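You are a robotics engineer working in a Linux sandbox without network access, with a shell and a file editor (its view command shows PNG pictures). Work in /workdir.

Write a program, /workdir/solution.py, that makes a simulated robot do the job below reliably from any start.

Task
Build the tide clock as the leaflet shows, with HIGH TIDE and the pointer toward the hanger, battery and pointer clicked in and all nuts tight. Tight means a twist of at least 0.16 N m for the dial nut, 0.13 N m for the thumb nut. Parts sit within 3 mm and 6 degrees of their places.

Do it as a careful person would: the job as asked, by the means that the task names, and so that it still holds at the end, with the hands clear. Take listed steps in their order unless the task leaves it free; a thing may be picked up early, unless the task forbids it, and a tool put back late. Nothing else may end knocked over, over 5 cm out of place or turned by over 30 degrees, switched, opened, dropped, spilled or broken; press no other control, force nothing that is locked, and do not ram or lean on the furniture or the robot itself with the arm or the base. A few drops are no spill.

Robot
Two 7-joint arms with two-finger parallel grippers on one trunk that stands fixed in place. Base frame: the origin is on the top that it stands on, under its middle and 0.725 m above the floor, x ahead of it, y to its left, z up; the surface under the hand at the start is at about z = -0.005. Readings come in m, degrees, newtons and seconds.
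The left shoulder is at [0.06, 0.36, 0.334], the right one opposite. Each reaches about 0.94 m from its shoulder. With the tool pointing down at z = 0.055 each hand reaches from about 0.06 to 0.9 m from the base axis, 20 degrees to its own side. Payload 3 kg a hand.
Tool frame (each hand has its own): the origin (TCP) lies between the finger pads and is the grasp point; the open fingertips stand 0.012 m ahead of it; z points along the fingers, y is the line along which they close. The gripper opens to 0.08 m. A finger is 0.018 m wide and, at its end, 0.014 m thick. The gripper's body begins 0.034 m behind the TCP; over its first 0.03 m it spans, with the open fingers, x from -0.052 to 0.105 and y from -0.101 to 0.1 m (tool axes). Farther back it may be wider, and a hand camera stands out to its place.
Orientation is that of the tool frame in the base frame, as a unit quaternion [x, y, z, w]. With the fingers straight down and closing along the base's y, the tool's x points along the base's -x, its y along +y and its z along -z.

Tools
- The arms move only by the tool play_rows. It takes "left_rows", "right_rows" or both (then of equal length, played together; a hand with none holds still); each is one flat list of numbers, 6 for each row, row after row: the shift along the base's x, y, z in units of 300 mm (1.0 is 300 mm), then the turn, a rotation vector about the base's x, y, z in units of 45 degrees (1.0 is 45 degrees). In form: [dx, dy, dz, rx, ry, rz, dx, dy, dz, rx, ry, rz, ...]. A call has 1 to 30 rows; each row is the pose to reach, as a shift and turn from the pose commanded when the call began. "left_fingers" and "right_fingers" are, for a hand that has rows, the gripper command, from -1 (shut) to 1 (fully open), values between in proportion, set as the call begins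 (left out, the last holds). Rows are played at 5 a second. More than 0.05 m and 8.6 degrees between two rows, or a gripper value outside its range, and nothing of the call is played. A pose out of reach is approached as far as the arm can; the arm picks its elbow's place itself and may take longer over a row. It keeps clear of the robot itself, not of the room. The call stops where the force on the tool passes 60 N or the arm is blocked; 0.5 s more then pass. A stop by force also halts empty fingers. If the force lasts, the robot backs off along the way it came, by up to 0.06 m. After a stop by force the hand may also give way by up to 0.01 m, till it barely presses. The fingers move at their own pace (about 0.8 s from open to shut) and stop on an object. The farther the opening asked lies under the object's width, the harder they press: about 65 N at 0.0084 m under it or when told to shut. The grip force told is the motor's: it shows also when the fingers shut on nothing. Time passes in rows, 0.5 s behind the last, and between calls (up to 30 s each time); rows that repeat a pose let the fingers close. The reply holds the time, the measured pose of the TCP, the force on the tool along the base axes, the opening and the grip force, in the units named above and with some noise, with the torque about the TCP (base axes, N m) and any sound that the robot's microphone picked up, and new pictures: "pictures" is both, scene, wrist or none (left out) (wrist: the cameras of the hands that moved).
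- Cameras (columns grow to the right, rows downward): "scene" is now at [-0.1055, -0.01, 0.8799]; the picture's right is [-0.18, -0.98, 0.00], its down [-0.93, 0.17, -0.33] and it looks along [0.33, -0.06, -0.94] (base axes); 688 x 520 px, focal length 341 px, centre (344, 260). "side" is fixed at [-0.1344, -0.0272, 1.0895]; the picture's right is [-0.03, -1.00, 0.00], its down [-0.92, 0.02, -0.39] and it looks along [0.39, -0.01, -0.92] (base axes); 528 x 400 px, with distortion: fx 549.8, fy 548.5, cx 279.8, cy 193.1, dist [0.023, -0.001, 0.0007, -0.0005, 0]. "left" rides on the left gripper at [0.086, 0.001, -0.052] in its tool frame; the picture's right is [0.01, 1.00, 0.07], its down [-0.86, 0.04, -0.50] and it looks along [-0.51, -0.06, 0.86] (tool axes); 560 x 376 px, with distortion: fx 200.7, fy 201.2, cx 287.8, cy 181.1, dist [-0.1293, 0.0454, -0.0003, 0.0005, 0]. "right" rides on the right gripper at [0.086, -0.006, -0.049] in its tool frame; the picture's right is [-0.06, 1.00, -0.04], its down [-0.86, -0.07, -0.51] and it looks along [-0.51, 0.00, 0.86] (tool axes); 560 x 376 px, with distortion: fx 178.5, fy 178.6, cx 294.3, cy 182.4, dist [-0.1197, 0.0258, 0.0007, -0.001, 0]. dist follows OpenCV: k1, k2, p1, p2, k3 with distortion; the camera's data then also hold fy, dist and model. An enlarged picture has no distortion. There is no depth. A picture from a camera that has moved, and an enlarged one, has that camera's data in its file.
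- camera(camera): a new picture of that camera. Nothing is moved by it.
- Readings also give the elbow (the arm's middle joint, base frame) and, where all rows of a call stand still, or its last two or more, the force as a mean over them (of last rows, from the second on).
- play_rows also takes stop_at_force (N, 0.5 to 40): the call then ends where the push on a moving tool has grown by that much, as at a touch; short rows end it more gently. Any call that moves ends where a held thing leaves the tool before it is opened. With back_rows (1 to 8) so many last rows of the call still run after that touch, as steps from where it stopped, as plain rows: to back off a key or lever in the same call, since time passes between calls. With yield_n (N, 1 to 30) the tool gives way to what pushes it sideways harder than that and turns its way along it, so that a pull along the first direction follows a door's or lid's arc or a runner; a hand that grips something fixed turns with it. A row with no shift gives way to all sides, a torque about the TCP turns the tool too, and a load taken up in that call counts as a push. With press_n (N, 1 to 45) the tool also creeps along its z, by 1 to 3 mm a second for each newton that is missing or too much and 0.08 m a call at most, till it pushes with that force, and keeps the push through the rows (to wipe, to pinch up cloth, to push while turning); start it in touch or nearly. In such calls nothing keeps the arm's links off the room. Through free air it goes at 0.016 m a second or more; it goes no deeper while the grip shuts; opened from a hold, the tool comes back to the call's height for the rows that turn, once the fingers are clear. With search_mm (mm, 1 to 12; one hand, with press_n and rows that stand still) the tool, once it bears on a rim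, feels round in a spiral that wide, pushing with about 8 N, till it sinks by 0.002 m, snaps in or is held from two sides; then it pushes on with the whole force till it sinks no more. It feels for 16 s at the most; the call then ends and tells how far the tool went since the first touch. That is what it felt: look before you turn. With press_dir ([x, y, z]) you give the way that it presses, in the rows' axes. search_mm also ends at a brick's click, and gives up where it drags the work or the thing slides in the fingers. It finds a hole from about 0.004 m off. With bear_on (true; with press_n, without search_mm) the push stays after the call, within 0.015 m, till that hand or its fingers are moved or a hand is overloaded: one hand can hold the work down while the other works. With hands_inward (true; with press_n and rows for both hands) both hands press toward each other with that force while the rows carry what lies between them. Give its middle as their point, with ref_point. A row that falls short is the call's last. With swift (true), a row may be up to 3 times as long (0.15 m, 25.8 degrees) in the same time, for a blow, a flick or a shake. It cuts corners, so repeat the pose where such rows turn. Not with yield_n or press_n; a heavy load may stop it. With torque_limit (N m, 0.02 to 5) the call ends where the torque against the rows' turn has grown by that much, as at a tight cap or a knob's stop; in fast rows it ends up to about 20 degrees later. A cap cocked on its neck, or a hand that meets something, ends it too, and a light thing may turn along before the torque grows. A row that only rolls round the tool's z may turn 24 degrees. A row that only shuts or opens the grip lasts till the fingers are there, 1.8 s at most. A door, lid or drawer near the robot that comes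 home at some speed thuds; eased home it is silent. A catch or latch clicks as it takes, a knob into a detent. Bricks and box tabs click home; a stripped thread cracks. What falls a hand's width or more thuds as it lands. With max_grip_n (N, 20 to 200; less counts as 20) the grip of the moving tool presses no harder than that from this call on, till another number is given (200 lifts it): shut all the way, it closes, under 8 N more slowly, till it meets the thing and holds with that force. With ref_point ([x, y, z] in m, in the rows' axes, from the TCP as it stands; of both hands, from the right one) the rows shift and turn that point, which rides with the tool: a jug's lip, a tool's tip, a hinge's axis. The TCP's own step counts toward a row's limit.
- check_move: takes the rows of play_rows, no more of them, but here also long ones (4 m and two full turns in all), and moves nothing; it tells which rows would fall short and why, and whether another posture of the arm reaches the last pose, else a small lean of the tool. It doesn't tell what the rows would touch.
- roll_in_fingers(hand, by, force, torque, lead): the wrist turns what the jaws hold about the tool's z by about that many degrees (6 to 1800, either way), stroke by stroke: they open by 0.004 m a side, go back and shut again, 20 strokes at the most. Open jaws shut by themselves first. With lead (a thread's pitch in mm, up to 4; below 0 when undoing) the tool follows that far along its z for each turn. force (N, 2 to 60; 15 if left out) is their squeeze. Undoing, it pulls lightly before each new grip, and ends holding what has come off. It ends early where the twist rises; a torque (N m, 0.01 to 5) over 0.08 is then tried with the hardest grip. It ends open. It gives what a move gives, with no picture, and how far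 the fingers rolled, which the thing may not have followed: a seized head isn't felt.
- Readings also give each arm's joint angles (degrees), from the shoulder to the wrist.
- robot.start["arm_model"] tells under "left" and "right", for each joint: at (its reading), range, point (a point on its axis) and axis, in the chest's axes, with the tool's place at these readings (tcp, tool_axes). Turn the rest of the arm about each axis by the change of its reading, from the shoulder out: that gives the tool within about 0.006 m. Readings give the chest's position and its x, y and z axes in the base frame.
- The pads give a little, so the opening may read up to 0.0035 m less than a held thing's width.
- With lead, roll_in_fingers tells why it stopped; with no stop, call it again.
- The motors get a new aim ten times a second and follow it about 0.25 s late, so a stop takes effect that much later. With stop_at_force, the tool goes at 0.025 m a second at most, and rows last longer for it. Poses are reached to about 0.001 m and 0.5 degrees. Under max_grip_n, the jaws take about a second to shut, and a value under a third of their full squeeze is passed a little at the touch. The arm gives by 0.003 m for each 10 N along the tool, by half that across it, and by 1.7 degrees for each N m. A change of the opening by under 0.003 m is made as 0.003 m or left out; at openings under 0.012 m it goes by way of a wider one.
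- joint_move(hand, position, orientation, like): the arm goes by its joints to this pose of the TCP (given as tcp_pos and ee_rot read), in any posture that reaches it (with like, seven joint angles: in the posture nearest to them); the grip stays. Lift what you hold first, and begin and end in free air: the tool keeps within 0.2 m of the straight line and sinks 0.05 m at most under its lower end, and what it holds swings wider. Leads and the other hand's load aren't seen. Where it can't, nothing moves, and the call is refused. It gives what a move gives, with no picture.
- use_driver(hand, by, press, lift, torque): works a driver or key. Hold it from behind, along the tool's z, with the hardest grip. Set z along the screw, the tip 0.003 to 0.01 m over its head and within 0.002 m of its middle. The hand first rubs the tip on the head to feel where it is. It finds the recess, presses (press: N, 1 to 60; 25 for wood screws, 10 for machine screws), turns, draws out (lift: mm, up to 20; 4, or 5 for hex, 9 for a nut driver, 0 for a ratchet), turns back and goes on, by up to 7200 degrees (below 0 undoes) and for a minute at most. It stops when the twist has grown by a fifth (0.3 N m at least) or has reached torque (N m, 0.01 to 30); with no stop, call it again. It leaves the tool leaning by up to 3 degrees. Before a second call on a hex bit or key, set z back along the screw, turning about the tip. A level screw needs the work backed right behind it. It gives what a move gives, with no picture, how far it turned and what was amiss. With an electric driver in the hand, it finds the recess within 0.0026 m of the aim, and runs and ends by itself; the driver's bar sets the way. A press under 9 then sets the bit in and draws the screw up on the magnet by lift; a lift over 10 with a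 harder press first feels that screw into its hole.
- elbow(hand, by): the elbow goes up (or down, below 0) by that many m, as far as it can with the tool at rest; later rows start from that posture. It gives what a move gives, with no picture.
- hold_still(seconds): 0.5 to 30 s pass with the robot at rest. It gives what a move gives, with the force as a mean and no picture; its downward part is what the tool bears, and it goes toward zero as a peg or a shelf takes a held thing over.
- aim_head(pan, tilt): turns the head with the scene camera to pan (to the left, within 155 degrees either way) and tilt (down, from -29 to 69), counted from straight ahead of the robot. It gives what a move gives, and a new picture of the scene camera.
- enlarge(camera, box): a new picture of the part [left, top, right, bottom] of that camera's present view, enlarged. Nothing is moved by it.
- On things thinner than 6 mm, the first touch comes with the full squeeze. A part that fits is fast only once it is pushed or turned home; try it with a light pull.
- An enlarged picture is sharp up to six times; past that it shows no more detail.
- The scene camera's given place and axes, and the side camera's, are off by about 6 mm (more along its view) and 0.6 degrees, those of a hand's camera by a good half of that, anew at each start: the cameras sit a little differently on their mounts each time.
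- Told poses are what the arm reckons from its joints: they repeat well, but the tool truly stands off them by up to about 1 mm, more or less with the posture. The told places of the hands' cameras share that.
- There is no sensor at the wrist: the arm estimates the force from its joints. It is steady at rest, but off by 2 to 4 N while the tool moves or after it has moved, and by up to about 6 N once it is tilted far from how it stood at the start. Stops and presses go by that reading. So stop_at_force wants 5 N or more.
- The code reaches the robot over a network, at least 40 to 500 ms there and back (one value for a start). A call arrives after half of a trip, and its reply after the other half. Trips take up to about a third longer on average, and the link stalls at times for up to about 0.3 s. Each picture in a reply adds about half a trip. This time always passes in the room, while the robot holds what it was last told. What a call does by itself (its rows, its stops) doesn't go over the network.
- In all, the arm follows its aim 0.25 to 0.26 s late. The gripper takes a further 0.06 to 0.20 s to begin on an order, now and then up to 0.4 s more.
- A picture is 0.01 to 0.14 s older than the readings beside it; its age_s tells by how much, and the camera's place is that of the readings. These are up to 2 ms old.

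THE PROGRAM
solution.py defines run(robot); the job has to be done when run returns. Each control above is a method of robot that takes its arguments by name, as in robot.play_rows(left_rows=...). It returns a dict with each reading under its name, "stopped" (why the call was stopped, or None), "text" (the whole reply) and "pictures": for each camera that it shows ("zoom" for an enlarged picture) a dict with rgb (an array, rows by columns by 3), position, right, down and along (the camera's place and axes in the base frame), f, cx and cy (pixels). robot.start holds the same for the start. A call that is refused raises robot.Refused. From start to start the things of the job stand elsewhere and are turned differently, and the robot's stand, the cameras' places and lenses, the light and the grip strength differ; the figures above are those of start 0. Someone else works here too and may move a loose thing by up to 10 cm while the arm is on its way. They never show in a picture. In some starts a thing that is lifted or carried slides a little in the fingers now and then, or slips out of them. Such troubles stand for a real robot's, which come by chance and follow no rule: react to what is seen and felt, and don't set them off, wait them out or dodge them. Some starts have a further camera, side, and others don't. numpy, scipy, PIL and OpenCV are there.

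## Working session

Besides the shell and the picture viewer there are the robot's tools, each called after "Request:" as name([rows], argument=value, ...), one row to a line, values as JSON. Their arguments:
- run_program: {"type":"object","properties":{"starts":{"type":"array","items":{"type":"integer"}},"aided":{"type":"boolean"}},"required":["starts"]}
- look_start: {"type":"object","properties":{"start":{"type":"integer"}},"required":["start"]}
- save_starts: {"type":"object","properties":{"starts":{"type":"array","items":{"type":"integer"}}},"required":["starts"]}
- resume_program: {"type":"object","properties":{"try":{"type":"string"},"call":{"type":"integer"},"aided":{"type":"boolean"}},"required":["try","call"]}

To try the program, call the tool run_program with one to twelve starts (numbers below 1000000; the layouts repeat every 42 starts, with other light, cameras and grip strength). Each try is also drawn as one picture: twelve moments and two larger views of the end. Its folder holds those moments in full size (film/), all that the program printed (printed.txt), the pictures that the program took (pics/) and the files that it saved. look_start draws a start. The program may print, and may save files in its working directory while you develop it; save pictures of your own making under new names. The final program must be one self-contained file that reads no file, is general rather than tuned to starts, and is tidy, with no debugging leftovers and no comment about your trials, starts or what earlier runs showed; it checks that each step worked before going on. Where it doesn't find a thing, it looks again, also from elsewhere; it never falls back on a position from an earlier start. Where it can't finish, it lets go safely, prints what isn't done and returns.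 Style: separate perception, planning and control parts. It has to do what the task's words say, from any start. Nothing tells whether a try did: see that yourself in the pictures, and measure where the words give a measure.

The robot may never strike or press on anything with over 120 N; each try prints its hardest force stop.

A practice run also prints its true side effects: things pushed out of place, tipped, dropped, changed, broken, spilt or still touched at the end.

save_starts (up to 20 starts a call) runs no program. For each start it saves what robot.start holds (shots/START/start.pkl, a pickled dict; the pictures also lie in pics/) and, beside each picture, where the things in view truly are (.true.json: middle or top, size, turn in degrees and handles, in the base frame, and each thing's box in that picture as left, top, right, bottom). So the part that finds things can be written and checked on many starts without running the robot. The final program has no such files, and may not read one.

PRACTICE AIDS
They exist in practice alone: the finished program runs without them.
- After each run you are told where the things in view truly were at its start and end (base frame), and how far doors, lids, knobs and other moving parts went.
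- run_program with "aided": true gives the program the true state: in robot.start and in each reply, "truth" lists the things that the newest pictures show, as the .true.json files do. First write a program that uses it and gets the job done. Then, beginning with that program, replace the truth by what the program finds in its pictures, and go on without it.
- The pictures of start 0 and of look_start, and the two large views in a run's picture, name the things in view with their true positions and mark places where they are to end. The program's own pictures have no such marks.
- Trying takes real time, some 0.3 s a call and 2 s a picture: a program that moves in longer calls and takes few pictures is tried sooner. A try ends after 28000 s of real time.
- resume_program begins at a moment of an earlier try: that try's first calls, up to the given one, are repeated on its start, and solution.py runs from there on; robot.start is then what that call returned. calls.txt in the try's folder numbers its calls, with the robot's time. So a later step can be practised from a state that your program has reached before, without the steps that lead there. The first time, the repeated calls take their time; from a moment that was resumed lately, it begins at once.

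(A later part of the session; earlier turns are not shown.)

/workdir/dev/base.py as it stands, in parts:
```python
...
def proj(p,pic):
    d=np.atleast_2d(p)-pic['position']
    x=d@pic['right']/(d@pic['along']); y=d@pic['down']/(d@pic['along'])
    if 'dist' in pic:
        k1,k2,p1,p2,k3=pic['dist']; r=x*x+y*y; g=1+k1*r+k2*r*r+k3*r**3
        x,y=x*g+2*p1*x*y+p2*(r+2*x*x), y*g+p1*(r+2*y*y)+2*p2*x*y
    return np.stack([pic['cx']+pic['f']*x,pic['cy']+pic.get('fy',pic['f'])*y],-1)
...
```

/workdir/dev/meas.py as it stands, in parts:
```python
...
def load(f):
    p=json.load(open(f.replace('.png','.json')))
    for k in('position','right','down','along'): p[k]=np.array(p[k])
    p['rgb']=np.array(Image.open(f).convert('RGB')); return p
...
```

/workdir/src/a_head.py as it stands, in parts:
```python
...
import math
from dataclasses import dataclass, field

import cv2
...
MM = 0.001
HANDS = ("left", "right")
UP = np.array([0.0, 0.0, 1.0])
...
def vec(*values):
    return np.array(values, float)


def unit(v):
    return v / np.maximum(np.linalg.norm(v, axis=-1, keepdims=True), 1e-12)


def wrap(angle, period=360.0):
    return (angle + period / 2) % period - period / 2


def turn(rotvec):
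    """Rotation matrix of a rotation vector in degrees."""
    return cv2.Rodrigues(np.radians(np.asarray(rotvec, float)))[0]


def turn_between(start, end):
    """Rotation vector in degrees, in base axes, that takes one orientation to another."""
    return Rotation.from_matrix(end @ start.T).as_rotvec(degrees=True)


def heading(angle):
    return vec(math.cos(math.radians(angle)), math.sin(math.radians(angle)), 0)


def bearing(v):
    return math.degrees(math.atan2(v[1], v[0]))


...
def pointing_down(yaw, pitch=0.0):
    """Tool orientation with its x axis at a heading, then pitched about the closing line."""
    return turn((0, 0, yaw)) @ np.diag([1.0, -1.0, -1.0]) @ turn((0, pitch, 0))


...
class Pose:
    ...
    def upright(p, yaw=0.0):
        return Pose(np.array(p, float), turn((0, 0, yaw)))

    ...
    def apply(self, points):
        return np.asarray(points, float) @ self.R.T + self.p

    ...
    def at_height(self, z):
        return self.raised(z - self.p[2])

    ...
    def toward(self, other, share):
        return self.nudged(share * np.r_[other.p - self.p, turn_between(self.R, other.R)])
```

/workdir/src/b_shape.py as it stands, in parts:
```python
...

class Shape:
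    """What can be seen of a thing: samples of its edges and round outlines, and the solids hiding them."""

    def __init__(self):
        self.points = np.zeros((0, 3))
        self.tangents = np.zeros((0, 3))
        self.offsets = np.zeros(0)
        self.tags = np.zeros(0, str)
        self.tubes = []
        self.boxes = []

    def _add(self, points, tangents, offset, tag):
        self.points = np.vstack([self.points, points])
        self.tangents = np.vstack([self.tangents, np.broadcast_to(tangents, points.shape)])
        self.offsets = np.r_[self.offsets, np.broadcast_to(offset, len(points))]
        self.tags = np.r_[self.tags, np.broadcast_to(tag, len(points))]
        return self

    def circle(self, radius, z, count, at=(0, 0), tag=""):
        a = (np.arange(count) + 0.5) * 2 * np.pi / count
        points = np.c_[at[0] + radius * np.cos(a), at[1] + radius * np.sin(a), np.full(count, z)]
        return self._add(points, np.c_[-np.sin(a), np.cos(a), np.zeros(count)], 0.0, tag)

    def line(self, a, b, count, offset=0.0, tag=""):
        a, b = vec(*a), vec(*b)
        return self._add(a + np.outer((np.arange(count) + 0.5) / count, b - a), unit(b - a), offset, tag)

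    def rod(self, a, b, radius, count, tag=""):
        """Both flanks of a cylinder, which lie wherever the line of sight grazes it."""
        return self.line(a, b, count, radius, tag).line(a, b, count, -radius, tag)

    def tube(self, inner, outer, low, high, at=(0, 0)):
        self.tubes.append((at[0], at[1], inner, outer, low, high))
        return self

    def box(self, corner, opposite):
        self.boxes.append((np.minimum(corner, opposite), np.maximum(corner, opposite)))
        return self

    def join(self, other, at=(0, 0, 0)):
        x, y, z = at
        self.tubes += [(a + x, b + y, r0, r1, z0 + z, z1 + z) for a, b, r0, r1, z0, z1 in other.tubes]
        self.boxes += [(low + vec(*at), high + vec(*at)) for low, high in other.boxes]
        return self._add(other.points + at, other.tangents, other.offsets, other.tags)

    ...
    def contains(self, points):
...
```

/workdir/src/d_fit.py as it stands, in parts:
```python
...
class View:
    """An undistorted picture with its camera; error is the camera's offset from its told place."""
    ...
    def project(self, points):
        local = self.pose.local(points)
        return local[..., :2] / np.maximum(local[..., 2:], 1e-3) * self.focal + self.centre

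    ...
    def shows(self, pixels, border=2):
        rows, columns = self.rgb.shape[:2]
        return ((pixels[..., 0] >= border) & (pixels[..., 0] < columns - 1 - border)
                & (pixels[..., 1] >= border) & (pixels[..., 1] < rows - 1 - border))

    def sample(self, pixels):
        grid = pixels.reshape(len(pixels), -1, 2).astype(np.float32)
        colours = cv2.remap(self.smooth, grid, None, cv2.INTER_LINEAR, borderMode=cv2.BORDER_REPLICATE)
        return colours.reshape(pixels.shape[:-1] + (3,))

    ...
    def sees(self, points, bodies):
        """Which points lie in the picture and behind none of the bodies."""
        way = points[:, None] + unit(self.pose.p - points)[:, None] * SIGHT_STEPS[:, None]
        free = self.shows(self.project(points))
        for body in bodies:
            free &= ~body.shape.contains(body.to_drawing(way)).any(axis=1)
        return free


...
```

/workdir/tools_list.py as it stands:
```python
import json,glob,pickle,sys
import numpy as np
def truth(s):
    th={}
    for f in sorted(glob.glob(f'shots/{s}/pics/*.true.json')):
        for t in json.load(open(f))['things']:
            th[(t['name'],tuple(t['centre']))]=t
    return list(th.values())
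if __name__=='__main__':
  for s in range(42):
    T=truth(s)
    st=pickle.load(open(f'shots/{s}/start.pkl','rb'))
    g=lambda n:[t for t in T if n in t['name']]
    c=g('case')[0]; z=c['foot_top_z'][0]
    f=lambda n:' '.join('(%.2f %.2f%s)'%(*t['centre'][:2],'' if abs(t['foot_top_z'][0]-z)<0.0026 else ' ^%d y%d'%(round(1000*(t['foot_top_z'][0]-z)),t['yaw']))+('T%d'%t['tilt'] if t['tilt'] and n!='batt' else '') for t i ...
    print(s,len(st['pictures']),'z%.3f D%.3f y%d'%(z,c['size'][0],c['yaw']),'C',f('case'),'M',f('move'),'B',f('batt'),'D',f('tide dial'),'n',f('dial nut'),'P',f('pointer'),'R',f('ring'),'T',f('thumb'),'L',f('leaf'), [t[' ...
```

View /tmp/m1.png

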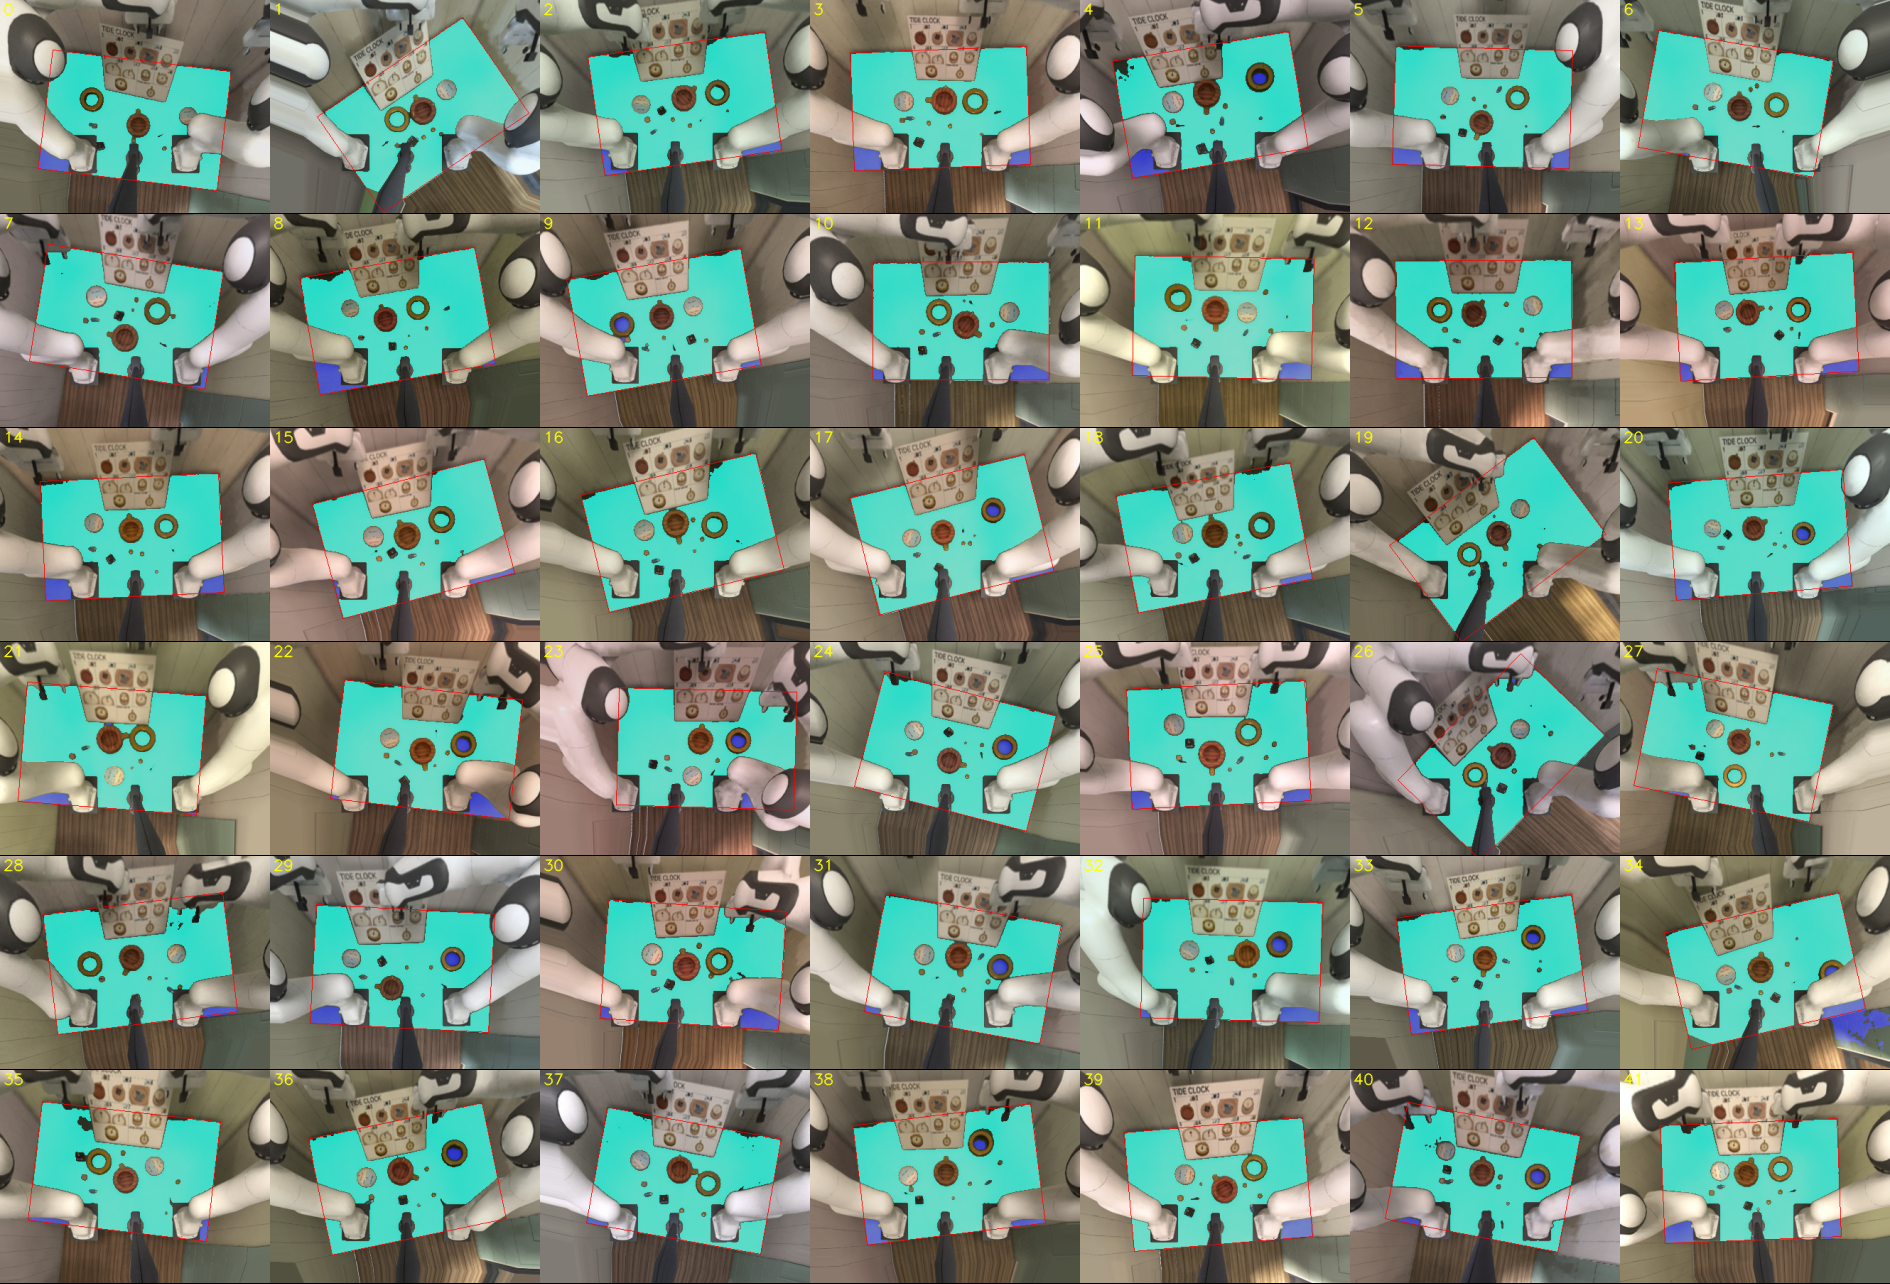

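```bash
cd /workdir
python - <<'EOF'
import re
p='/workdir/src/b_shape.py'; s=open(p).read()
s=s.replace('''"""What can be seen of a thing: samples of its edges and round outlines, and the solids hiding them."""''','''"""The drawing of a thing: samples of its edges and round outlines, of its colours, and its solids."""''')
s=s.replace('''        self.boxes = []

''','''        self.boxes = []
        self.paints = []

''',1)
s=s.replace('''class Shape:''','''def around(radius, z, count=12):
    a = (np.arange(count) + 0.5) * 2 * np.pi / count
    return np.c_[radius * np.cos(a), radius * np.sin(a), np.full(count, z)]


def lattice(xs, ys, zs):
    return np.stack(np.meshgrid(xs, ys, zs, indexing="ij"), axis=-1).reshape(-1, 3).astype(float)


class Shape:''')
s=s.replace('''        a = (np.arange(count) + 0.5) * 2 * np.pi / count
        points = np.c_[at[0] + radius * np.cos(a), at[1] + radius * np.sin(a), np.full(count, z)]
        return self._add(points, np.c_[-np.sin(a), np.cos(a), np.zeros(count)], 0.0, tag)
''','''        return self._add(around(radius, z, count) + (*at, 0), np.cross(UP, around(1, 0, count)), 0.0, tag)

    def hoop(self, radius, centre, count):
        """A circle about the x axis."""
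        spokes = np.roll(around(1, 0, count), 1, axis=1)
        return self._add(radius * spokes + centre, np.cross((1, 0, 0), spokes), 0.0, "")
''')
s=s[:s.index('    def join(')]+'''    def paint(self, colour, *points):
        """Notes where a colour shows. The first two paints of a shape must hold however it is turned."""
        self.paints.append((colour, np.vstack(points)))
        return self

    def outline(self, eye):
        return self.points + unit(np.cross(self.tangents, eye - self.points)) * self.offsets[:, None]

    @cached_property
    def radius(self):
        return max([math.hypot(a, b) + outer for a, b, _, outer, _, _ in self.tubes]
                   + [math.hypot(*np.maximum(-low, high)[:2]) for low, high in self.boxes])

    @cached_property
    def height(self):
        return max([tube[5] for tube in self.tubes] + [high[2] for _, high in self.boxes])

    def distance(self, points, horizon):
        """A lower bound of each point's distance from the solids, below 0 inside; rough beyond the horizon."""
        result = np.maximum(np.hypot(points[..., 0], points[..., 1]) - self.radius, points[..., 2] - self.height)
        near = result < horizon
        if near.any():
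            x, y, z = points[near].T
            gaps = []
            for a, b, inner, outer, low, high in self.tubes:
                r = np.hypot(x - a, y - b)
                gaps.append(np.max([r - outer, inner - r if inner else r - outer, low - z, z - high], axis=0))
            for low, high in self.boxes:
                gaps.append(np.max([low[0] - x, x - high[0], low[1] - y, y - high[1], low[2] - z, z - high[2]], axis=0))
            result[near] = np.min(gaps, axis=0)
        return result


@dataclass(eq=False)
class Body:
    """A shape at a place in the room; size is its scale against the nominal drawing."""
    shape: Shape
    pose: Pose
    size: float = 1.0

    def to_room(self, points):
        return self.pose.apply(np.asarray(points, float) * (self.size * MM))

    def to_drawing(self, points):
        return self.pose.local(points) / (self.size * MM)

    def distance(self, points, horizon=0.04):
        return self.shape.distance(self.to_drawing(points), horizon / MM) * (self.size * MM)

    def at(self, pose):
        return Body(self.shape, pose, self.size)

    def nudged(self, step):
        return Body(self.shape, self.pose.nudged(step), self.size + step[6])


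'''
open(p,'w').write(s)
p='/workdir/src/a_head.py'; s=open(p).read()
s=s.replace('from dataclasses import dataclass, field\n','from dataclasses import dataclass, field, replace\nfrom functools import cached_property, lru_cache\n')
open(p,'w').write(s)
p='/workdir/src/d_fit.py'; s=open(p).read()
s=s.replace("free &= ~body.shape.contains(body.to_drawing(way)).any(axis=1)","free &= body.distance(way, 0).min(axis=1) >= 0")
open(p,'w').write(s)
EOF
cat > src/c_models.py <<'EOF'
SIDES = (-1, 1)
STUD_X = 69.0


def draw_case():
    shape = Shape().tube(55.8, 78, 0, 33).tube(55.8, 80, 0, 31).tube(0, 80, 0, 6).box((-12, 78, 0), (12, 122, 6.5))
    shape.circle(80, 31, 72).circle(55.8, 33, 72)
    shape.circle(3.6, 6.7, 12, (0, 110), "hanger").line((-11, 122, 6.7), (11, 122, 6.7), 6, tag="hanger")
    for a in SIDES:
        stud = (a * STUD_X, 0)
        shape.rod((*stud, 36), (*stud, 63), 2.9, 12, "stud").tube(0, 2.6, 33, 66, stud)
        shape.line((a * 12, 82, 6.7), (a * 12, 121, 6.7), 12, tag="hanger")
        for b, edge in itertools.product(SIDES, (29.5, 32.5)):
            shape.line((a * 17, b * edge - 4, 10.7), (a * 28.5, b * edge - 4, 10.7), 3)
            shape.line((a * edge, b * 17 - 4, 10.7), (a * edge, b * 28.5 - 4, 10.7), 3)
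    return (shape.paint("warm", around(60, 33), around(76, 33)).paint("table", around(100, 15, 16))
            .paint("not table", around(35, 33)).paint("brass", lattice((-8, 8), (98, 107, 117), 6.7)))


def draw_movement():
    shape = Shape().box((-28.7, -32.7, 0), (28.7, 24.7, 10))
    shape.tube(0, 7.8, 0, 26).rod((0, 0, 11), (0, 0, 26), 8, 6).circle(8, 26, 24)
    shape.tube(0, 3.7, 0, 38).rod((0, 0, 27), (0, 0, 37), 4, 10, "shaft").circle(4, 26, 16, tag="shaft")
    shape.tube(0, 1.8, 0, 48).rod((0, 0, 39), (0, 0, 46.5), 2, 8, "shaft").circle(2, 38, 12, tag="shaft")
    for a in SIDES:
        for z in (0.5, 10):
            shape.line((a * 29, -31, z), (a * 29, 23, z), 14).line((-27, a * 29 - 4, z), (27, a * 29 - 4, z), 14)
        shape.box((a * 25.7, -27, 10), (a * 28.3, -15, 20))
        for x in (25.7, 28.3):
            shape.line((a * x, -26, 20), (a * x, -16, 20), 6)
        for b in SIDES:
            shape.box((a * 14, b * 7.4 - 21, 10), (a * 20, b * 10.3 - 21, 18))
    return (shape.paint("dark", around(21, 10)).paint("table", around(50, 5, 16))
            .paint("dark", lattice((-23, 23), (-29, 21), 10))
            .paint("not dark", lattice((-35, 35), (-8, 12), 5), lattice((-16, 16), (-40, 31), 5))
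            .paint("brass", lattice(0, 0, (29, 32, 35))))


def draw_battery():
    shape = Shape().rod((-24, 0, 7), (23, 0, 7), 7, 24).hoop(2.6, (25.2, 0, 7), 10)
    for x in (-25.2, 12, 24):
        shape.hoop(7, (x, 0, 7), 28)
    for wide, high in ((6.4, 2.6), (4.9, 4.9), (2.6, 6.4)):
        shape.box((-25, -wide, 7 - high), (23.8, wide, 7 + high))
    return (shape.paint("blue", around(3.5, 7, 6)).paint("table", around(34, 7))
            .paint("blue", lattice((-21, -14, -7, 6), (-4, 4), 7)).paint("not blue", lattice((-32, 19), (-3, 3), 7))
            .paint("not table", lattice((17, 20), (-3, 0, 3), 7)))


def draw_dial():
    shape = Shape().tube(60, 63, 0, 12).tube(4.2, 63, 0, 3)
    shape.circle(63, 12, 72).circle(60, 12, 72).circle(63, 0, 36).circle(4.2, 3, 16)
    for a in SIDES:
        shape.line((a * 7, 0, 3), (a * 46, 0, 3), 14, tag="horizon")
    half = lattice((-36, -24, 24, 36), (3, 16, 21), 3)
    return (shape.paint("pale", around(30, 6), around(55, 9)).paint("table", around(74, 6, 16))
            .paint("cream", half).paint("sky", half * (1, -1, 1)))


def draw_nut(radius, face, height, hole, colour):
    shape = Shape().tube(hole, radius - 0.5, 0, height - 0.5).rod((0, 0, 1), (0, 0, height - 1.5), radius, 8)
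    shape.circle(face, height, 36).circle(hole, height, 24).circle(radius, 0.3, 24)
    return shape.paint(colour, around((hole + face) / 2, height)).paint("table", around(radius + 7, height / 2, 16))


def draw_pointer():
    shape = Shape().tube(0, 6.2, 0, 9).tube(0, 4, 0, 12.5).box((-2.7, -17.7, 0), (2.7, 36, 1.7))
    shape.box((-0.3, 36, 0), (0.3, 50, 1.5)).rod((0, 0, 1), (0, 0, 7), 6.5, 8).circle(6.5, 0.3, 24)
    shape.line((-3, -18, 1.7), (3, -18, 1.7), 5)
    for a in SIDES:
        shape.line((a * 3, 8, 1.7), (a * 3, 35.7, 1.7), 14).line((a * 3, 35.7, 1), (0, 52, 1), 10)
        shape.line((a * 2.7, -7, 1.7), (a * 4, -18, 1.7), 6)
    return (shape.paint("dark", around(3.5, 5, 6)).paint("not dark", around(14, 5, 16))
            .paint("dark", lattice(0, (-14, 14, 22, 30, 38), 1))
            .paint("not dark", lattice((-7, 7), (20, 30, 40), 1), lattice(0, (-26, -34), 1)))


def draw_ring():
    shape = Shape().tube(57.8, 78.1, 12, 19).tube(55.7, 79.3, 12, 16).tube(64, 79.3, 0, 16)
    shape.circle(79.3, 16, 72).circle(78.1, 19, 36).circle(55.7, 16.8, 72).circle(57.8, 19, 36).circle(79.3, 0, 36)
    for a in SIDES:
        shape.circle(3.1, 19, 16, (a * STUD_X, 0), "hole")
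    return (shape.paint("brass", around(59, 18), around(76, 18)).paint("table", around(92, 10, 16))
            .paint("table", around(44, 15)).paint("not brass", lattice((-STUD_X, STUD_X), (-1, 1), 19)))


def draw_rest():
    shape = Shape().box((-15, -15, 0), (15, 15, 6))
    for a in SIDES:
        shape.line((a * 15, -14, 6), (a * 15, 14, 6), 12).line((-14, a * 15, 6), (14, a * 15, 6), 12)
    return (shape.paint("warm", around(12, 6)).paint("table", around(28, 3, 16))
            .paint("warm", lattice((-12, 12), (-12, 12), 6)))


def draw_leaflet():
    """A board that leans back along +y."""
    shape = Shape()
    corners = [(-210, -96, 2), (210, -96, 2), (210, 92, 265), (-210, 92, 265)]
    for a, b in zip(corners, corners[1:] + corners[:1]):
        shape.line(a, b, 40)
    for share in np.arange(1, 21) / 20:
        shape.box((-209, 188 * share - 94, 0), (209, 97, 263 * share))
    xs = np.linspace(-195, 195, 9)
    return (shape.paint("not table", lattice(xs, -88, 12), lattice((-195, 195), -70, 38))
            .paint("table", lattice(xs, -110, 0)).paint("table", lattice((-226, 226), (-85, -70), 20)))


def draw_trunk():
    """The robot's camera post and the feet of its arms."""
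    shape = Shape().tube(0, 50, -15, 45).box((-40, -24, 85), (68, 24, 120)).tube(0, 28, 0, 400, (-15, 0))
    for a in SIDES:
        shape.box((-110, a * 250, -15), (140, a * 470, 0)).box((-90, a * 270, 0), (90, a * 450, 50))
        shape.tube(0, 72, 0, 140, (60, a * 360)).tube(0, 58, 0, 380, (60, a * 360))
    return shape


def draw_walls(depth, width):
    """The walls behind and beside a table, about the table's middle."""
    shape = Shape().box((depth / 2, -2000, -100), (2000, 2000, 2000))
    for a in SIDES:
        shape.box((-2000, a * (width / 2 + 100), -100), (2000, a * 2000, 2000))
    return shape


@lru_cache(maxsize=None)
def draw_fingers(opening):
    """The fingers in the tool frame, at an opening in whole millimetres."""
    shape, half = Shape(), opening / 2
    for a in SIDES:
        shape.box((-9, a * half, -9), (9, a * (half + 14), 12))
        shape.box((-10, a * (half + 6), -21), (10, a * (half + 22), -9))
        shape.box((-10.5, a * (half + 12), -34), (10.5, a * (half + 31), -21))
    return shape


def draw_palm():
    """The gripper's body with its camera, in the tool frame."""
    return (Shape().box((-22, -102, -100), (22, 102, -34)).box((-32, -102, -100), (32, 102, -60))
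            .box((-53, -45, -110), (-22, 45, -50)).box((22, -24, -100), (110, 24, -42)))


@dataclass(frozen=True)
class Grip:
    """A way to hold a part, in its drawing: the spot between the fingertips and the tool's yaw and pitch."""
    spot: tuple
    yaw: float
    pitch: float = 0.0


def grips_all_round(tips):
    return [Grip((0, 0, tips), yaw) for yaw in range(0, 360, 15)]


def grips_on_wall(radius, tips):
    return [Grip((*(radius * heading(angle))[:2], tips), angle + 90 * a) for angle in range(0, 360, 15) for a in SIDES]


@dataclass(eq=False)
class Kind:
    """A kind of thing; it looks the same again after a turn by symmetry (0 if it is round)."""
    name: str
    shape: Shape
    symmetry: float
    grip_width: float = 0.0
    grips: list = field(default_factory=list)


CASE = Kind("case", draw_case(), 360)
RING = Kind("ring", draw_ring(), 180, 23.6, grips_on_wall(67.5, 6))
DIAL = Kind("dial", draw_dial(), 360, 3, grips_on_wall(61.5, 5))
MOVEMENT = Kind("movement", draw_movement(), 360, 8, grips_all_round(28))
BATTERY = Kind("battery", draw_battery(), 360, 14, [Grip((18.5 * a, 0, 4), yaw) for a in SIDES for yaw in (0, 180)])
POINTER = Kind("pointer", draw_pointer(), 360, 12.5, [Grip((0, 0, 2.8), yaw) for yaw in (90, 270)])
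REST = Kind("rest", draw_rest(), 90)
THUMB_NUT = Kind("thumb nut", draw_nut(10.3, 9.8, 13, 3.25, "brass"), 0, 20, grips_all_round(5))
DIAL_NUT = Kind("dial nut", draw_nut(9.2, 8.45, 8.5, 4.28, "steel"), 0, 17.5, grips_all_round(2.5))
KINDS = (CASE, RING, DIAL, MOVEMENT, BATTERY, POINTER, REST, THUMB_NUT, DIAL_NUT)
LEAFLET = draw_leaflet()
PALM = draw_palm()
TRUNK = Body(draw_trunk(), Pose(np.zeros(3)))


EOF
cat > src/g_room.py <<'EOF'
# ======================================================================================
# Planning: room to move
# ======================================================================================

SHOULDERS = {"left": vec(0.06, 0.36, 0.334), "right": vec(0.06, -0.36, 0.334)}
UPPER_ARM, FOREARM, WRIST_OFFSET, HAND_LENGTH = 0.327, 0.393, 0.088, 0.207
MIDDLE_TWIST = {"left": 135.0, "right": 225.0}
TWIST_RANGE = 156.0
FINGERTIP = 0.012
ROW_SHIFT, ROW_TURN = 0.044, 7.5


def skin(shape, spacing):
    """Points in metres all over the boxes of a shape."""
    points = []
    for low, high in shape.boxes:
        grid = lattice(*(np.linspace(a, b, math.ceil((b - a) / spacing) + 1) for a, b in zip(low, high)))
        points.append(grid[((grid == low) | (grid == high)).any(axis=1)])
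    return np.vstack(points) * MM


PALM_SKIN = skin(PALM, 16)


@lru_cache(maxsize=None)
def finger_skin(opening):
    return skin(draw_fingers(opening), 7)


def lean_and_yaw(R):
    """Splits a tool orientation into its lean from straight down (a rotation vector) and its yaw."""
    lean = unit(np.cross(-UP, R[:, 2])) * math.degrees(math.acos(np.clip(-R[2, 2], -1, 1)))
    return lean, bearing(turn(-lean) @ R[:, 0])


class Posture:
    """Roughly how an arm stands, elbow up, with its tool at a pose."""

    def __init__(self, hand, pose):
        self.shoulder = SHOULDERS[hand]
        self.pose = pose
        flange = pose.apply((0, 0, -HAND_LENGTH))
        self.swing = bearing(flange - self.shoulder)
        self.lean, yaw = lean_and_yaw(pose.R)
        self.twist = wrap(yaw - self.swing - MIDDLE_TWIST[hand])
        self.yaw = self.swing + MIDDLE_TWIST[hand] + self.twist
        self.wrist = flange - WRIST_OFFSET * unit(np.cross(pose.R[:, 2], heading(self.swing + 90)))
        self.stretch = np.linalg.norm(self.wrist - self.shoulder)

    @property
    def possible(self):
        return 0.17 < self.stretch < 0.716 and abs(self.twist) < TWIST_RANGE

    @property
    def strain(self):
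        """0 for an easy posture, about 1 for each joint that nears its limit."""
        return (max(0.0, 0.25 - self.stretch) / 0.04 + max(0.0, self.stretch - 0.62) / 0.08
                + max(0.0, abs(self.twist) - 125) / 30)

    def links(self):
        """Centres and radii of balls that cover the arm behind the gripper."""
        way = unit(self.wrist - self.shoulder)
        along = np.clip((UPPER_ARM ** 2 - FOREARM ** 2 + self.stretch ** 2) / (2 * self.stretch), -UPPER_ARM, UPPER_ARM)
        elbow = (self.shoulder + way * along
                 + np.cross(way, heading(self.swing + 90)) * math.sqrt(UPPER_ARM ** 2 - along ** 2))
        centres = [*self.pose.apply(lattice(0, 0, (-0.13, -0.19, -0.25))), self.wrist, (self.wrist + elbow) / 2, elbow]
        return np.array(centres), vec(0.07, 0.055, 0.055, 0.1, 0.09, 0.1)

    def polar(self):
        offset = self.pose.p - self.shoulder
        return vec(math.hypot(*offset[:2]), bearing(offset), self.pose.p[2], self.yaw, *self.lean[:2])


def from_polar(hand, polar):
    radius, swing, z, yaw, *lean = polar
    return Pose(SHOULDERS[hand] + radius * heading(swing), turn((*lean, 0)) @ pointing_down(yaw)).at_height(z)


def straight(start, end, shift=ROW_SHIFT):
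    """Rows from one pose to another in a straight line."""
    count = math.ceil(max(np.linalg.norm(end.p - start.p) / shift,
                          np.linalg.norm(turn_between(start.R, end.R)) / ROW_TURN, 0.5))
    return [start.toward(end, (k + 1) / count) for k in range(count)]


def sweep(hand, corners):
    """Rows along a line of polar coordinates about the arm's own foot, which keeps the wrist in its range."""
    rows = []
    for a, b in zip(corners, corners[1:]):
        step = b - a
        length = math.hypot(step[0], max(a[0], b[0]) * math.radians(step[1]), step[2])
        count = math.ceil(max(length / ROW_SHIFT, (abs(step[3]) + 1.5 * np.linalg.norm(step[4:])) / ROW_TURN))
        rows += [from_polar(hand, a + step * (k + 1) / count) for k in range(count)]
    return rows


@dataclass
class Bulk:
    """What moves with a hand: its fingers at an opening, and a held body, placed in the tool frame."""
    opening: float
    load: Body = None

    @cached_property
    def fingers(self):
        return finger_skin(round(self.opening / MM))

    @cached_property
    def points(self):
        return np.vstack([self.fingers, self.load.to_room(self.load.shape.points)]) if self.load else self.fingers


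class Room:
    """What is known to stand where."""

    def __init__(self, table):
        self.table = table
        self.level = table.pose.p[2]
        self.size = 1.0
        self.walls = Body(draw_walls(table.depth / MM, table.width / MM), table.pose)
        self.leaflet = None
        self.loose = []
        self.clock = {}

    @property
    def things(self):
        return self.loose + list(self.clock.values())

    def clearance(self, hand, poses, bulk, handled=None):
        """The least gap between the arm and the room at any of some tool poses; the fingers may touch one thing."""
        tips = np.vstack([pose.apply(bulk.points) for pose in poses])
        palm = np.vstack([pose.apply(PALM_SKIN) for pose in poses])
        whole = np.vstack([tips, palm])
        centres, radii = map(np.concatenate, zip(*(Posture(hand, pose).links() for pose in poses)))
        gaps = [palm[:, 2].min() - self.level - 0.004, TRUNK.distance(whole).min() - 0.002]
        for body in filter(None, (self.walls, self.leaflet)):
            gaps += [body.distance(whole).min() - 0.014, (body.distance(centres, 0.15) - radii).min()]
        gaps += [body.distance(palm if body is handled else whole).min() for body in self.things]
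        return min(gaps)

    def travel_height(self, pose, bulk):
        """The TCP height at which the hand and its load pass over everything that lies on the table."""
        hanging = pose.p[2] - pose.apply(np.vstack([bulk.points, PALM_SKIN]))[:, 2].min()
        return self.level + CASE.shape.height * self.size * MM + 0.014 + hanging

    def routes(self, hand, start, end, bulk):
        """Ways from one pose to another that keep clear of the room, the shorter ones first."""
        needed = min(0.012, self.clearance(hand, [start, end], bulk)) - 0.002
        a, b = Posture(hand, start).polar(), Posture(hand, end).polar()
        lowest = max(self.travel_height(start, bulk), self.travel_height(end, bulk))
        for extra in (0.0, 0.07, 0.15, 0.25):
            up, down = a.copy(), b.copy()
            up[2], down[2] = max(a[2], lowest + extra), max(b[2], lowest + extra)
            front = Posture(hand, Pose(vec(0.3, SHOULDERS[hand][1] / 6, 0), start.R)).polar()
            detours = [[], [np.r_[up[:2], down[2:]]], [np.r_[down[:2], up[2:]]],
                       [np.r_[down[0], up[1], down[2:]]], [np.r_[up[0], down[1], up[2:]]],
                       [np.r_[front[:2], up[2:]], np.r_[front[:2], down[2:]]]]
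            for detour in detours:
                rows = sweep(hand, [a, up, *detour, down, b]) or [end]
                if self.clearance(hand, rows, bulk) >= needed:
                    yield rows

    def parking_places(self, hand):
        """Poses high over an arm's own side of the table, the ones furthest out of the way first."""
        inward = -np.sign(SHOULDERS[hand][1])
        for swing, radius in itertools.product(inward * np.arange(0, 70, 10), (0.34, 0.40)):
            pose = from_polar(hand, (radius, swing, 0.53, swing + 180, 0, 0))
            if self.clearance(hand, [pose], Bulk(0.08)) > 0.025:
                yield pose


EOF
cat > src/e_spot.py <<'EOF'
# ======================================================================================
# Perception: finding things by their colours
# ======================================================================================

def tones(rgb):
    """Redness, blueness and brightness, as logarithms so that light and colour cast only add to them."""
    log = np.log(rgb + 8.0)
    return np.stack([log[..., 0] - log[..., 1], log[..., 2] - log[..., 1], log.mean(axis=-1)], axis=-1)


def tint_gap(samples, tone):
    return np.linalg.norm((samples - tone)[..., :2], axis=-1)


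def main_tone(samples, seed=None):
    """The commonest tone among samples, or the commonest near a seed."""
    tone = np.median(samples, axis=0) if seed is None else seed
    for reach in (0.15, 0.08, 0.05) if seed is None else (0.08, 0.05):
        near = tint_gap(samples, tone) < reach
        if near.mean() > 0.08:
            tone = np.median(samples[near], axis=0)
    return tone


@dataclass
class Table:
    """The table top, with x pointing at the wall behind it."""
    pose: Pose
    depth: float
    width: float

    def covers(self, points, margin=0.0):
        local = np.abs(self.pose.local(points))
        return (local[..., 0] < self.depth / 2 - margin) & (local[..., 1] < self.width / 2 - margin)


def find_table(view, level):
    """The rectangle of the even colour that lies before the robot."""
    xs, ys = np.arange(-0.45, 1.15, 0.005), np.arange(-1.0, 1.0, 0.005)
    plane = lattice(xs, ys, level).reshape(len(xs), len(ys), 3)
    pixels = view.project(plane)
    seen = tones(cv2.GaussianBlur(view.sample(pixels), (0, 0), 0.8))
    middle = (np.abs(plane[..., 0] - 0.3) < 0.2) & (np.abs(plane[..., 1]) < 0.3)
    tone = main_tone(seen[middle])
    outlines = []
    for tolerance in (0.085, 0.06, 0.04):
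        mask = (tint_gap(seen, tone) < tolerance) & (np.abs(seen[..., 2] - tone[2]) < 0.7) & view.shows(pixels)
        mask = cv2.morphologyEx(mask.astype(np.uint8), cv2.MORPH_OPEN, np.ones((3, 3)))
        labels = cv2.connectedComponents(mask, connectivity=4)[1]
        top = (np.bincount(labels[middle], minlength=labels.max() + 1) > 50)[labels] & (labels > 0)
        centre, sides, angle = cv2.minAreaRect(plane[top][:, :2].astype(np.float32))
        depth, width = sides if abs(wrap(angle, 180)) < 45 else sides[::-1]
        yaw = wrap(angle, 90)
        if depth > width:
            depth, width, yaw = width, depth, wrap(yaw + 90, 180)
        outlines.append((top.sum() / (depth * width), Table(Pose.upright((*centre, level), yaw), depth, width)))
    return max(outlines, key=lambda outline: outline[0])[1]


EOF
cat > src/k_arm.py <<'EOF'
# ======================================================================================
# Control: arms and cameras
# ======================================================================================

class Setback(Exception):
    """A step did not work out and may be tried again."""


def encode(start, poses):
    """Poses as the robot's rows, counted from a commanded pose; turns run on past half a circle."""
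    rows, last = [], np.zeros(3)
    for pose in poses:
        rotvec = turn_between(start.R, pose.R)
        other = rotvec - 360 * unit(rotvec)
        last = other if np.linalg.norm(other - last) < np.linalg.norm(rotvec - last) else rotvec
        rows += [*((pose.p - start.p) / 0.3), *(last / 45)]
    return [float(value) for value in rows]


class Arm:
    """One arm with its gripper. aim is the pose last commanded, pose the one last measured."""

    def __init__(self, robot, hand):
        self.robot, self.hand = robot, hand
        self.sounds = []
        self.read(robot.start)
        self.aim = self.pose
        self.load = None
        self.parked = False

    def read(self, reply):
        self.pose = Pose(vec(*reply[self.hand + "_tcp_pos"]), Rotation.from_quat(reply[self.hand + "_ee_rot"]).as_matrix())
        self.force = vec(*reply[self.hand + "_ft_force"])
        self.twist = reply[self.hand + "_ft_torque"][2]
        self.opening = reply[self.hand + "_grip_width"]
        self.sounds += [line for line in reply["text"].splitlines() if line.startswith("heard")]

    @property
    def bulk(self):
        return Bulk(self.opening, self.load)

    @property
    def fingers(self):
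        return Body(draw_fingers(round(self.opening / MM)), self.pose)

    def reaches(self, poses):
        """Whether the robot says that it can follow these rows from where it stands."""
        picks = np.unique(np.linspace(len(poses) - 1, 0, 30).round().astype(int))
        try:
            reply = self.robot.check_move(**{self.hand + "_rows": encode(self.aim, [poses[k] for k in picks])})
        except self.robot.Refused:
            return False
        return "fall short" not in reply["text"]

    def play(self, poses, opening=None, **options):
        """Plays one call of rows and tells why it stopped early, if it did."""
        options[self.hand + "_rows"] = encode(self.aim, poses)
        if opening is not None:
            options[self.hand + "_fingers"] = float(np.clip(opening / 0.04 - 1, -1, 1))
        reply = self.robot.play_rows(**options)
        self.read(reply)
        self.parked = False
        stopped = reply["stopped"]
        if stopped and "row's line" in stopped:
            way = unit(poses[-1].p - self.aim.p)
            self.aim = Pose(self.aim.p + way * (way @ (self.pose.p - self.aim.p)), poses[-1].R)
        elif stopped or "out of reach" in reply["text"]:
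            self.aim = self.pose
        else:
            self.aim = poses[-1]
        return stopped

    def follow(self, poses, opening=None):
        """Moves through free air."""
        for first in range(0, len(poses), 20):
            rows = poses[first:first + 20]
            stopped = self.play(rows, opening)
            if stopped or np.linalg.norm(self.pose.p - rows[-1].p) > 0.008:
                raise Setback(f"the {self.hand} hand did not get through: {stopped or 'out of reach'}")

    def travel(self, room, goal, opening=None):
        """Goes to a pose by a clear way and tells whether there was one."""
        bulk = Bulk(max(self.opening, opening or 0), self.load)
        for rows in itertools.islice(room.routes(self.hand, self.aim, goal, bulk), 8):
            if self.reaches(rows):
                self.follow(rows, opening)
                return True
        return False

    def straighten(self):
        """Brings the elbow back over the arm's foot, with the tool staying where it is."""
        swing = Posture(self.hand, self.aim).swing * -np.sign(SHOULDERS[self.hand][1])
        self.read(self.robot.joint_move(hand=self.hand, position=self.aim.p.tolist(),
                                        orientation=Rotation.from_matrix(self.aim.R).as_quat().tolist(),
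                                        like=[float(swing), -35, 0, 121, 0, 94, 0]))

    def park(self, room):
        if self.parked:
            return
        if not any(self.travel(room, place) for place in room.parking_places(self.hand)):
            raise Setback(f"the {self.hand} arm finds no way to its parking place")
        self.straighten()
        self.parked = True


EOF
cat > build.py <<'EOF'
import glob,sys
s=''.join(open(f).read() for f in sorted(glob.glob('/workdir/src/*.py')))
for f in sys.argv[1:]: s+=open(f).read()
open('/workdir/solution.py','w').write(s.rstrip()+'\n'); compile(s,'solution.py','exec')
EOF
cat > dev/x_survey.py <<'EOF'
def run(robot):
    import sys,time,pickle
    sys.stdout=open('log.txt','w',buffering=1); t0=time.time(); print('begin',t0)
    sys.path.insert(0,'/workdir/dev'); from base import proj
    T={}
    def note(o):
        for t in o.get('truth') or []: T[(t['name'],tuple(t['centre']))]=t
        return o
    note(robot.start)
    room=Room(find_table(View(robot.start['pictures']['scene'],np.zeros(6)),-0.005)); print(room.table)
    lf=[t for t in T.values() if 'leaf' in t['name']][0]
    room.leaflet=Body(LEAFLET,Pose.upright((*lf['centre'][:2],-0.005),lf['yaw']),lf['size'][0]/0.42)
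    arms={h:Arm(robot,h) for h in HANDS}
    for a in arms.values():
        a.park(room); print(a.hand,a.aim.p,robot.hold_still(seconds=0.5)[a.hand+'_joint angles'],time.time()-t0)
    pic=note(robot.aim_head(pan=0,tilt=69))['pictures']['scene']
    for xs in((-0.08,0.36),(0.28,0.75)):
        for ys in((-0.66,0.04),(-0.04,0.6)):
            px=proj(lattice(xs,ys,0),pic); a=np.maximum(px.min(0),0);b=np.minimum(px.max(0),(688,520))
            note(robot.enlarge(camera='scene',box=[int(v) for v in(*a,*b)]))
    for h,a in arms.items():
        inward=-np.sign(SHOULDERS[h][1])
        for swing in(-25*inward,45*inward):
            ok=False
            for r,z,tw in itertools.product((0.33,0.28),(0.25,0.36),(0,40,80)):
                g=from_polar(h,(r,swing,z,swing-tw*inward,0,0))
                if room.clearance(h,[g],a.bulk)>0.01 and a.travel(room,g): ok=True;break
            print(h,swing,ok,r,z,tw,time.time()-t0)
            if ok: note(robot.enlarge(camera=h,box=[115,15,465,250]))
        if h=='left':
            t=[t for t in T.values() if t['name'] in('clock battery','clock pointer')]
            t=max(t,key=lambda t:t['centre'][2]); c=np.array(t['centre'])
            n=0
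            for yaw in bearing(c-SHOULDERS[h])+vec(0,90,180):
                for back in(0.05,0,-0.05,-0.1,-0.15):
                    g=Pose(c-back*heading(yaw)+UP*0.09,pointing_down(yaw))
                    if Posture(h,g).stretch>0.21 and room.clearance(h,[g],a.bulk)>0.01 and a.travel(room,g):
                        p=robot.camera(camera=h)['pictures'][h]; u,v=proj(c,p)[0]
                        note(robot.enlarge(camera=h,box=[int(u-90),int(max(0,v-60)),int(u+90),int(min(376,v+60))])); break
        a.park(room)
    pickle.dump(list(T.values()),open('truth.pkl','wb')); print('end',time.time()-t0)
EOF
python build.py dev/x_survey.py && cat > dev/t5.py <<'EOF'
from lib import *
import pickle,sys,time
sys.path.insert(0,'/workdir'); os.chdir('/workdir')
from tools_list import truth
for s in range(42):
    st=pickle.load(open(f'shots/{s}/start.pkl','rb')); room=Room(find_table(View(st['pictures']['scene'],np.zeros(6)),-0.005))
    lf=[t for t in truth(s) if 'leaf' in t['name']][0]
    room.leaflet=Body(LEAFLET,Pose.upright((*lf['centre'][:2],-0.005),lf['yaw']),lf['size'][0]/0.42)
    out=[]
    for h in HANDS:
        t=time.time(); p=Pose(vec(*st[h+'_tcp_pos']),Rotation.from_quat(st[h+'_ee_rot']).as_matrix())
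        g=next(room.parking_places(h),None); r=g and next(room.routes(h,p,g,Bulk(0.08)),None)
        out.append('%.3f sw%s n%s e%.2f'%(room.clearance(h,[p],Bulk(.08)),g and round(Posture(h,g).swing),r and len(r),np.linalg.norm(Posture(h,p).links()[0][-1]-st[h+'_elbow'])))
    print(s,'%.2f %.2f %d'%(room.table.depth,room.table.width,room.table.pose.yaw-lf['yaw']-90),*out,end=' || ' if s%2==0 else '\n')
EOF
cd dev && time python t5.py
```

```text
0 0.84 1.27 6 0.024 sw0 n14 e0.00 0.094 sw0 n7 e0.00 || 1 0.82 1.24 0 0.031 swNone nNone e0.00 0.049 sw0 n6 e0.00
2 0.84 1.26 0 0.028 sw0 n8 e0.01 0.029 sw0 n9 e0.00 || 3 0.82 1.24 3 0.062 sw0 n7 e0.00 0.039 sw0 n9 e0.00
4 0.84 1.26 0 0.039 sw0 n5 e0.00 0.029 sw0 n12 e0.00 || 5 0.83 1.25 0 0.072 sw0 n6 e0.00 0.014 sw0 n12 e0.01
6 0.84 1.25 0 0.108 sw0 n6 e0.00 0.031 sw0 n12 e0.00 || 7 0.84 1.25 0 0.084 sw0 n8 e0.00 0.026 sw0 n11 e0.00
8 0.83 1.25 0 0.026 sw0 n8 e0.00 0.026 sw0 n11 e0.00 || 9 0.83 1.24 2 0.026 sw0 n8 e0.00 0.041 sw0 n8 e0.00
10 0.83 1.24 -2 0.033 sw0 n13 e0.00 0.091 sw0 n6 e0.00 || 11 0.84 1.26 0 0.038 sw0 n10 e0.00 0.037 sw0 n6 e0.00
12 0.82 1.24 0 0.033 sw0 n11 e0.00 0.092 sw0 n7 e0.00 || 13 0.84 1.26 -1 0.038 sw0 n7 e0.01 0.024 sw0 n8 e0.01
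14 0.84 1.26 0 0.082 sw0 n8 e0.00 0.030 sw0 n9 e0.00 || 15 0.83 1.25 2 0.038 sw0 n6 e0.01 0.029 sw0 n8 e0.00
16 0.85 1.27 0 0.029 sw0 n8 e0.00 0.028 sw0 n8 e0.00 || 17 0.85 1.26 -1 -0.001 sw0 n9 e0.00 0.027 sw0 n9 e0.00
18 0.84 1.25 -1 0.038 sw0 n7 e0.02 0.025 sw0 n9 e0.00 || 19 0.85 1.27 0 0.035 sw-30 n8 e0.01 0.070 sw0 n6 e0.00
20 0.82 1.24 1 0.076 sw0 n7 e0.00 0.036 sw0 n10 e0.01 || 21 0.84 1.26 -1 0.027 sw0 n6 e0.00 0.038 sw0 n12 e0.01
22 0.84 1.26 -1 0.039 sw0 n10 e0.00 0.039 sw0 n5 e0.00 || 23 0.82 0.84 -1 0.030 sw-10 n14 e0.00 -0.024 sw0 n6 e0.01
24 0.84 1.24 -2 0.038 sw0 n8 e0.00 0.010 sw0 n8 e0.00 || 25 0.85 1.26 2 0.038 sw0 n7 e0.02 0.029 sw0 n7 e0.01
26 0.82 1.25 0 0.030 sw-40 n9 e0.01 0.058 sw0 n6 e0.00 || 27 0.84 1.26 0 0.029 sw0 n7 e0.00 0.042 sw0 n10 e0.01
28 0.85 1.28 1 0.028 sw0 n10 e0.02 0.025 sw0 n8 e0.01 || 29 0.84 1.25 -5 0.031 sw0 n5 e0.00 0.029 sw0 n13 e0.01
30 0.84 1.26 -6 0.040 sw0 n9 e0.00 0.041 sw0 n7 e0.01 || 31 0.85 1.26 0 0.053 sw0 n10 e0.00 0.026 sw0 n7 e0.01
32 0.84 1.25 1 0.032 sw0 n13 e0.00 0.107 sw0 n6 e0.00 || 33 0.83 1.25 -2 0.032 sw0 n8 e0.00 0.040 sw0 n8 e0.00
34 0.84 1.26 -3 0.034 sw0 n7 e0.01 0.027 sw0 n9 e0.00 || 35 0.84 1.26 0 0.031 sw0 n6 e0.00 0.029 sw0 n8 e0.00
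36 0.83 1.25 0 0.026 sw0 n7 e0.00 0.026 sw0 n10 e0.01 || 37 0.83 1.25 0 0.028 sw0 n11 e0.01 0.027 sw0 n7 e0.00
38 0.84 1.26 5 0.026 sw0 n8 e0.00 0.038 sw0 n7 e0.01 || 39 0.84 1.26 -1 0.008 sw0 n9 e0.00 0.030 sw0 n7 e0.00
40 0.84 1.24 0 0.039 sw0 n6 e0.01 0.036 sw0 n9 e0.00 || 41 0.83 1.24 0 0.038 sw0 n6 e0.01 0.027 sw0 n9 e0.00
real	0m2.519s
user	0m2.277s
sys	0m0.338s
```

```bash
cd /workdir && python - <<'EOF'
def sub(p,a,b):
    s=open(p).read(); assert a in s,(p,a); open(p,'w').write(s.replace(a,b))
sub('src/e_spot.py','''        outlines.append((top.sum() / (depth * width), Table(Pose.upright((*centre, level), yaw), depth, width)))
    return max(outlines, key=lambda outline: outline[0])[1]''','''        outlines.append(Table(Pose.upright((*centre, level), yaw), depth, width))
    return min(outlines, key=lambda table: math.dist((table.depth, table.width), TABLE_SIZE))''')
sub('src/c_models.py','LEAFLET = draw_leaflet()\n','LEAFLET = draw_leaflet()\nTABLE_SIZE = (0.83, 1.25)\n')
sub('src/c_models.py','width / 2 + 100','width / 2 + 140')
sub('src/g_room.py','''        for swing, radius in itertools.product(inward * np.arange(0, 70, 10), (0.34, 0.40)):
            pose = from_polar(hand, (radius, swing, 0.53, swing + 180, 0, 0))
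            if self.clearance(hand, [pose], Bulk(0.08)) > 0.025:
                yield pose
''','''        places = [from_polar(hand, (radius, swing, 0.53, swing + 180, 0, 0))
                  for swing in inward * np.arange(0, 70, 10) for radius in (0.34, 0.40, 0.46)]
        return sorted(places, key=lambda place: -min(self.clearance(hand, [place], Bulk(0.08)), 0.02))
''')
EOF
cat > dev/ed.py <<'EOF'
def sub(p,a,b):
    p='/workdir/src/'+p if '/' not in p else p
    s=open(p).read(); assert s.count(a)==1,(p,s.count(a),a); open(p,'w').write(s.replace(a,b))
def between(p,a,b,new):
    p='/workdir/src/'+p if '/' not in p else p
    s=open(p).read(); i=s.index(a); j=s.index(b,i+1) if b else len(s); open(p,'w').write(s[:i]+new+s[j:])
EOF
python build.py dev/x_survey.py; cd dev; python t5.py | grep -E "(^| )(1|19|23|26) 0"
```

```text
Traceback (most recent call last):
  File "/workdir/dev/t5.py", line 12, in <module>
    g=next(room.parking_places(h),None); r=g and next(room.routes(h,p,g,Bulk(0.08)),None)
TypeError: 'list' object is not an iterator
```

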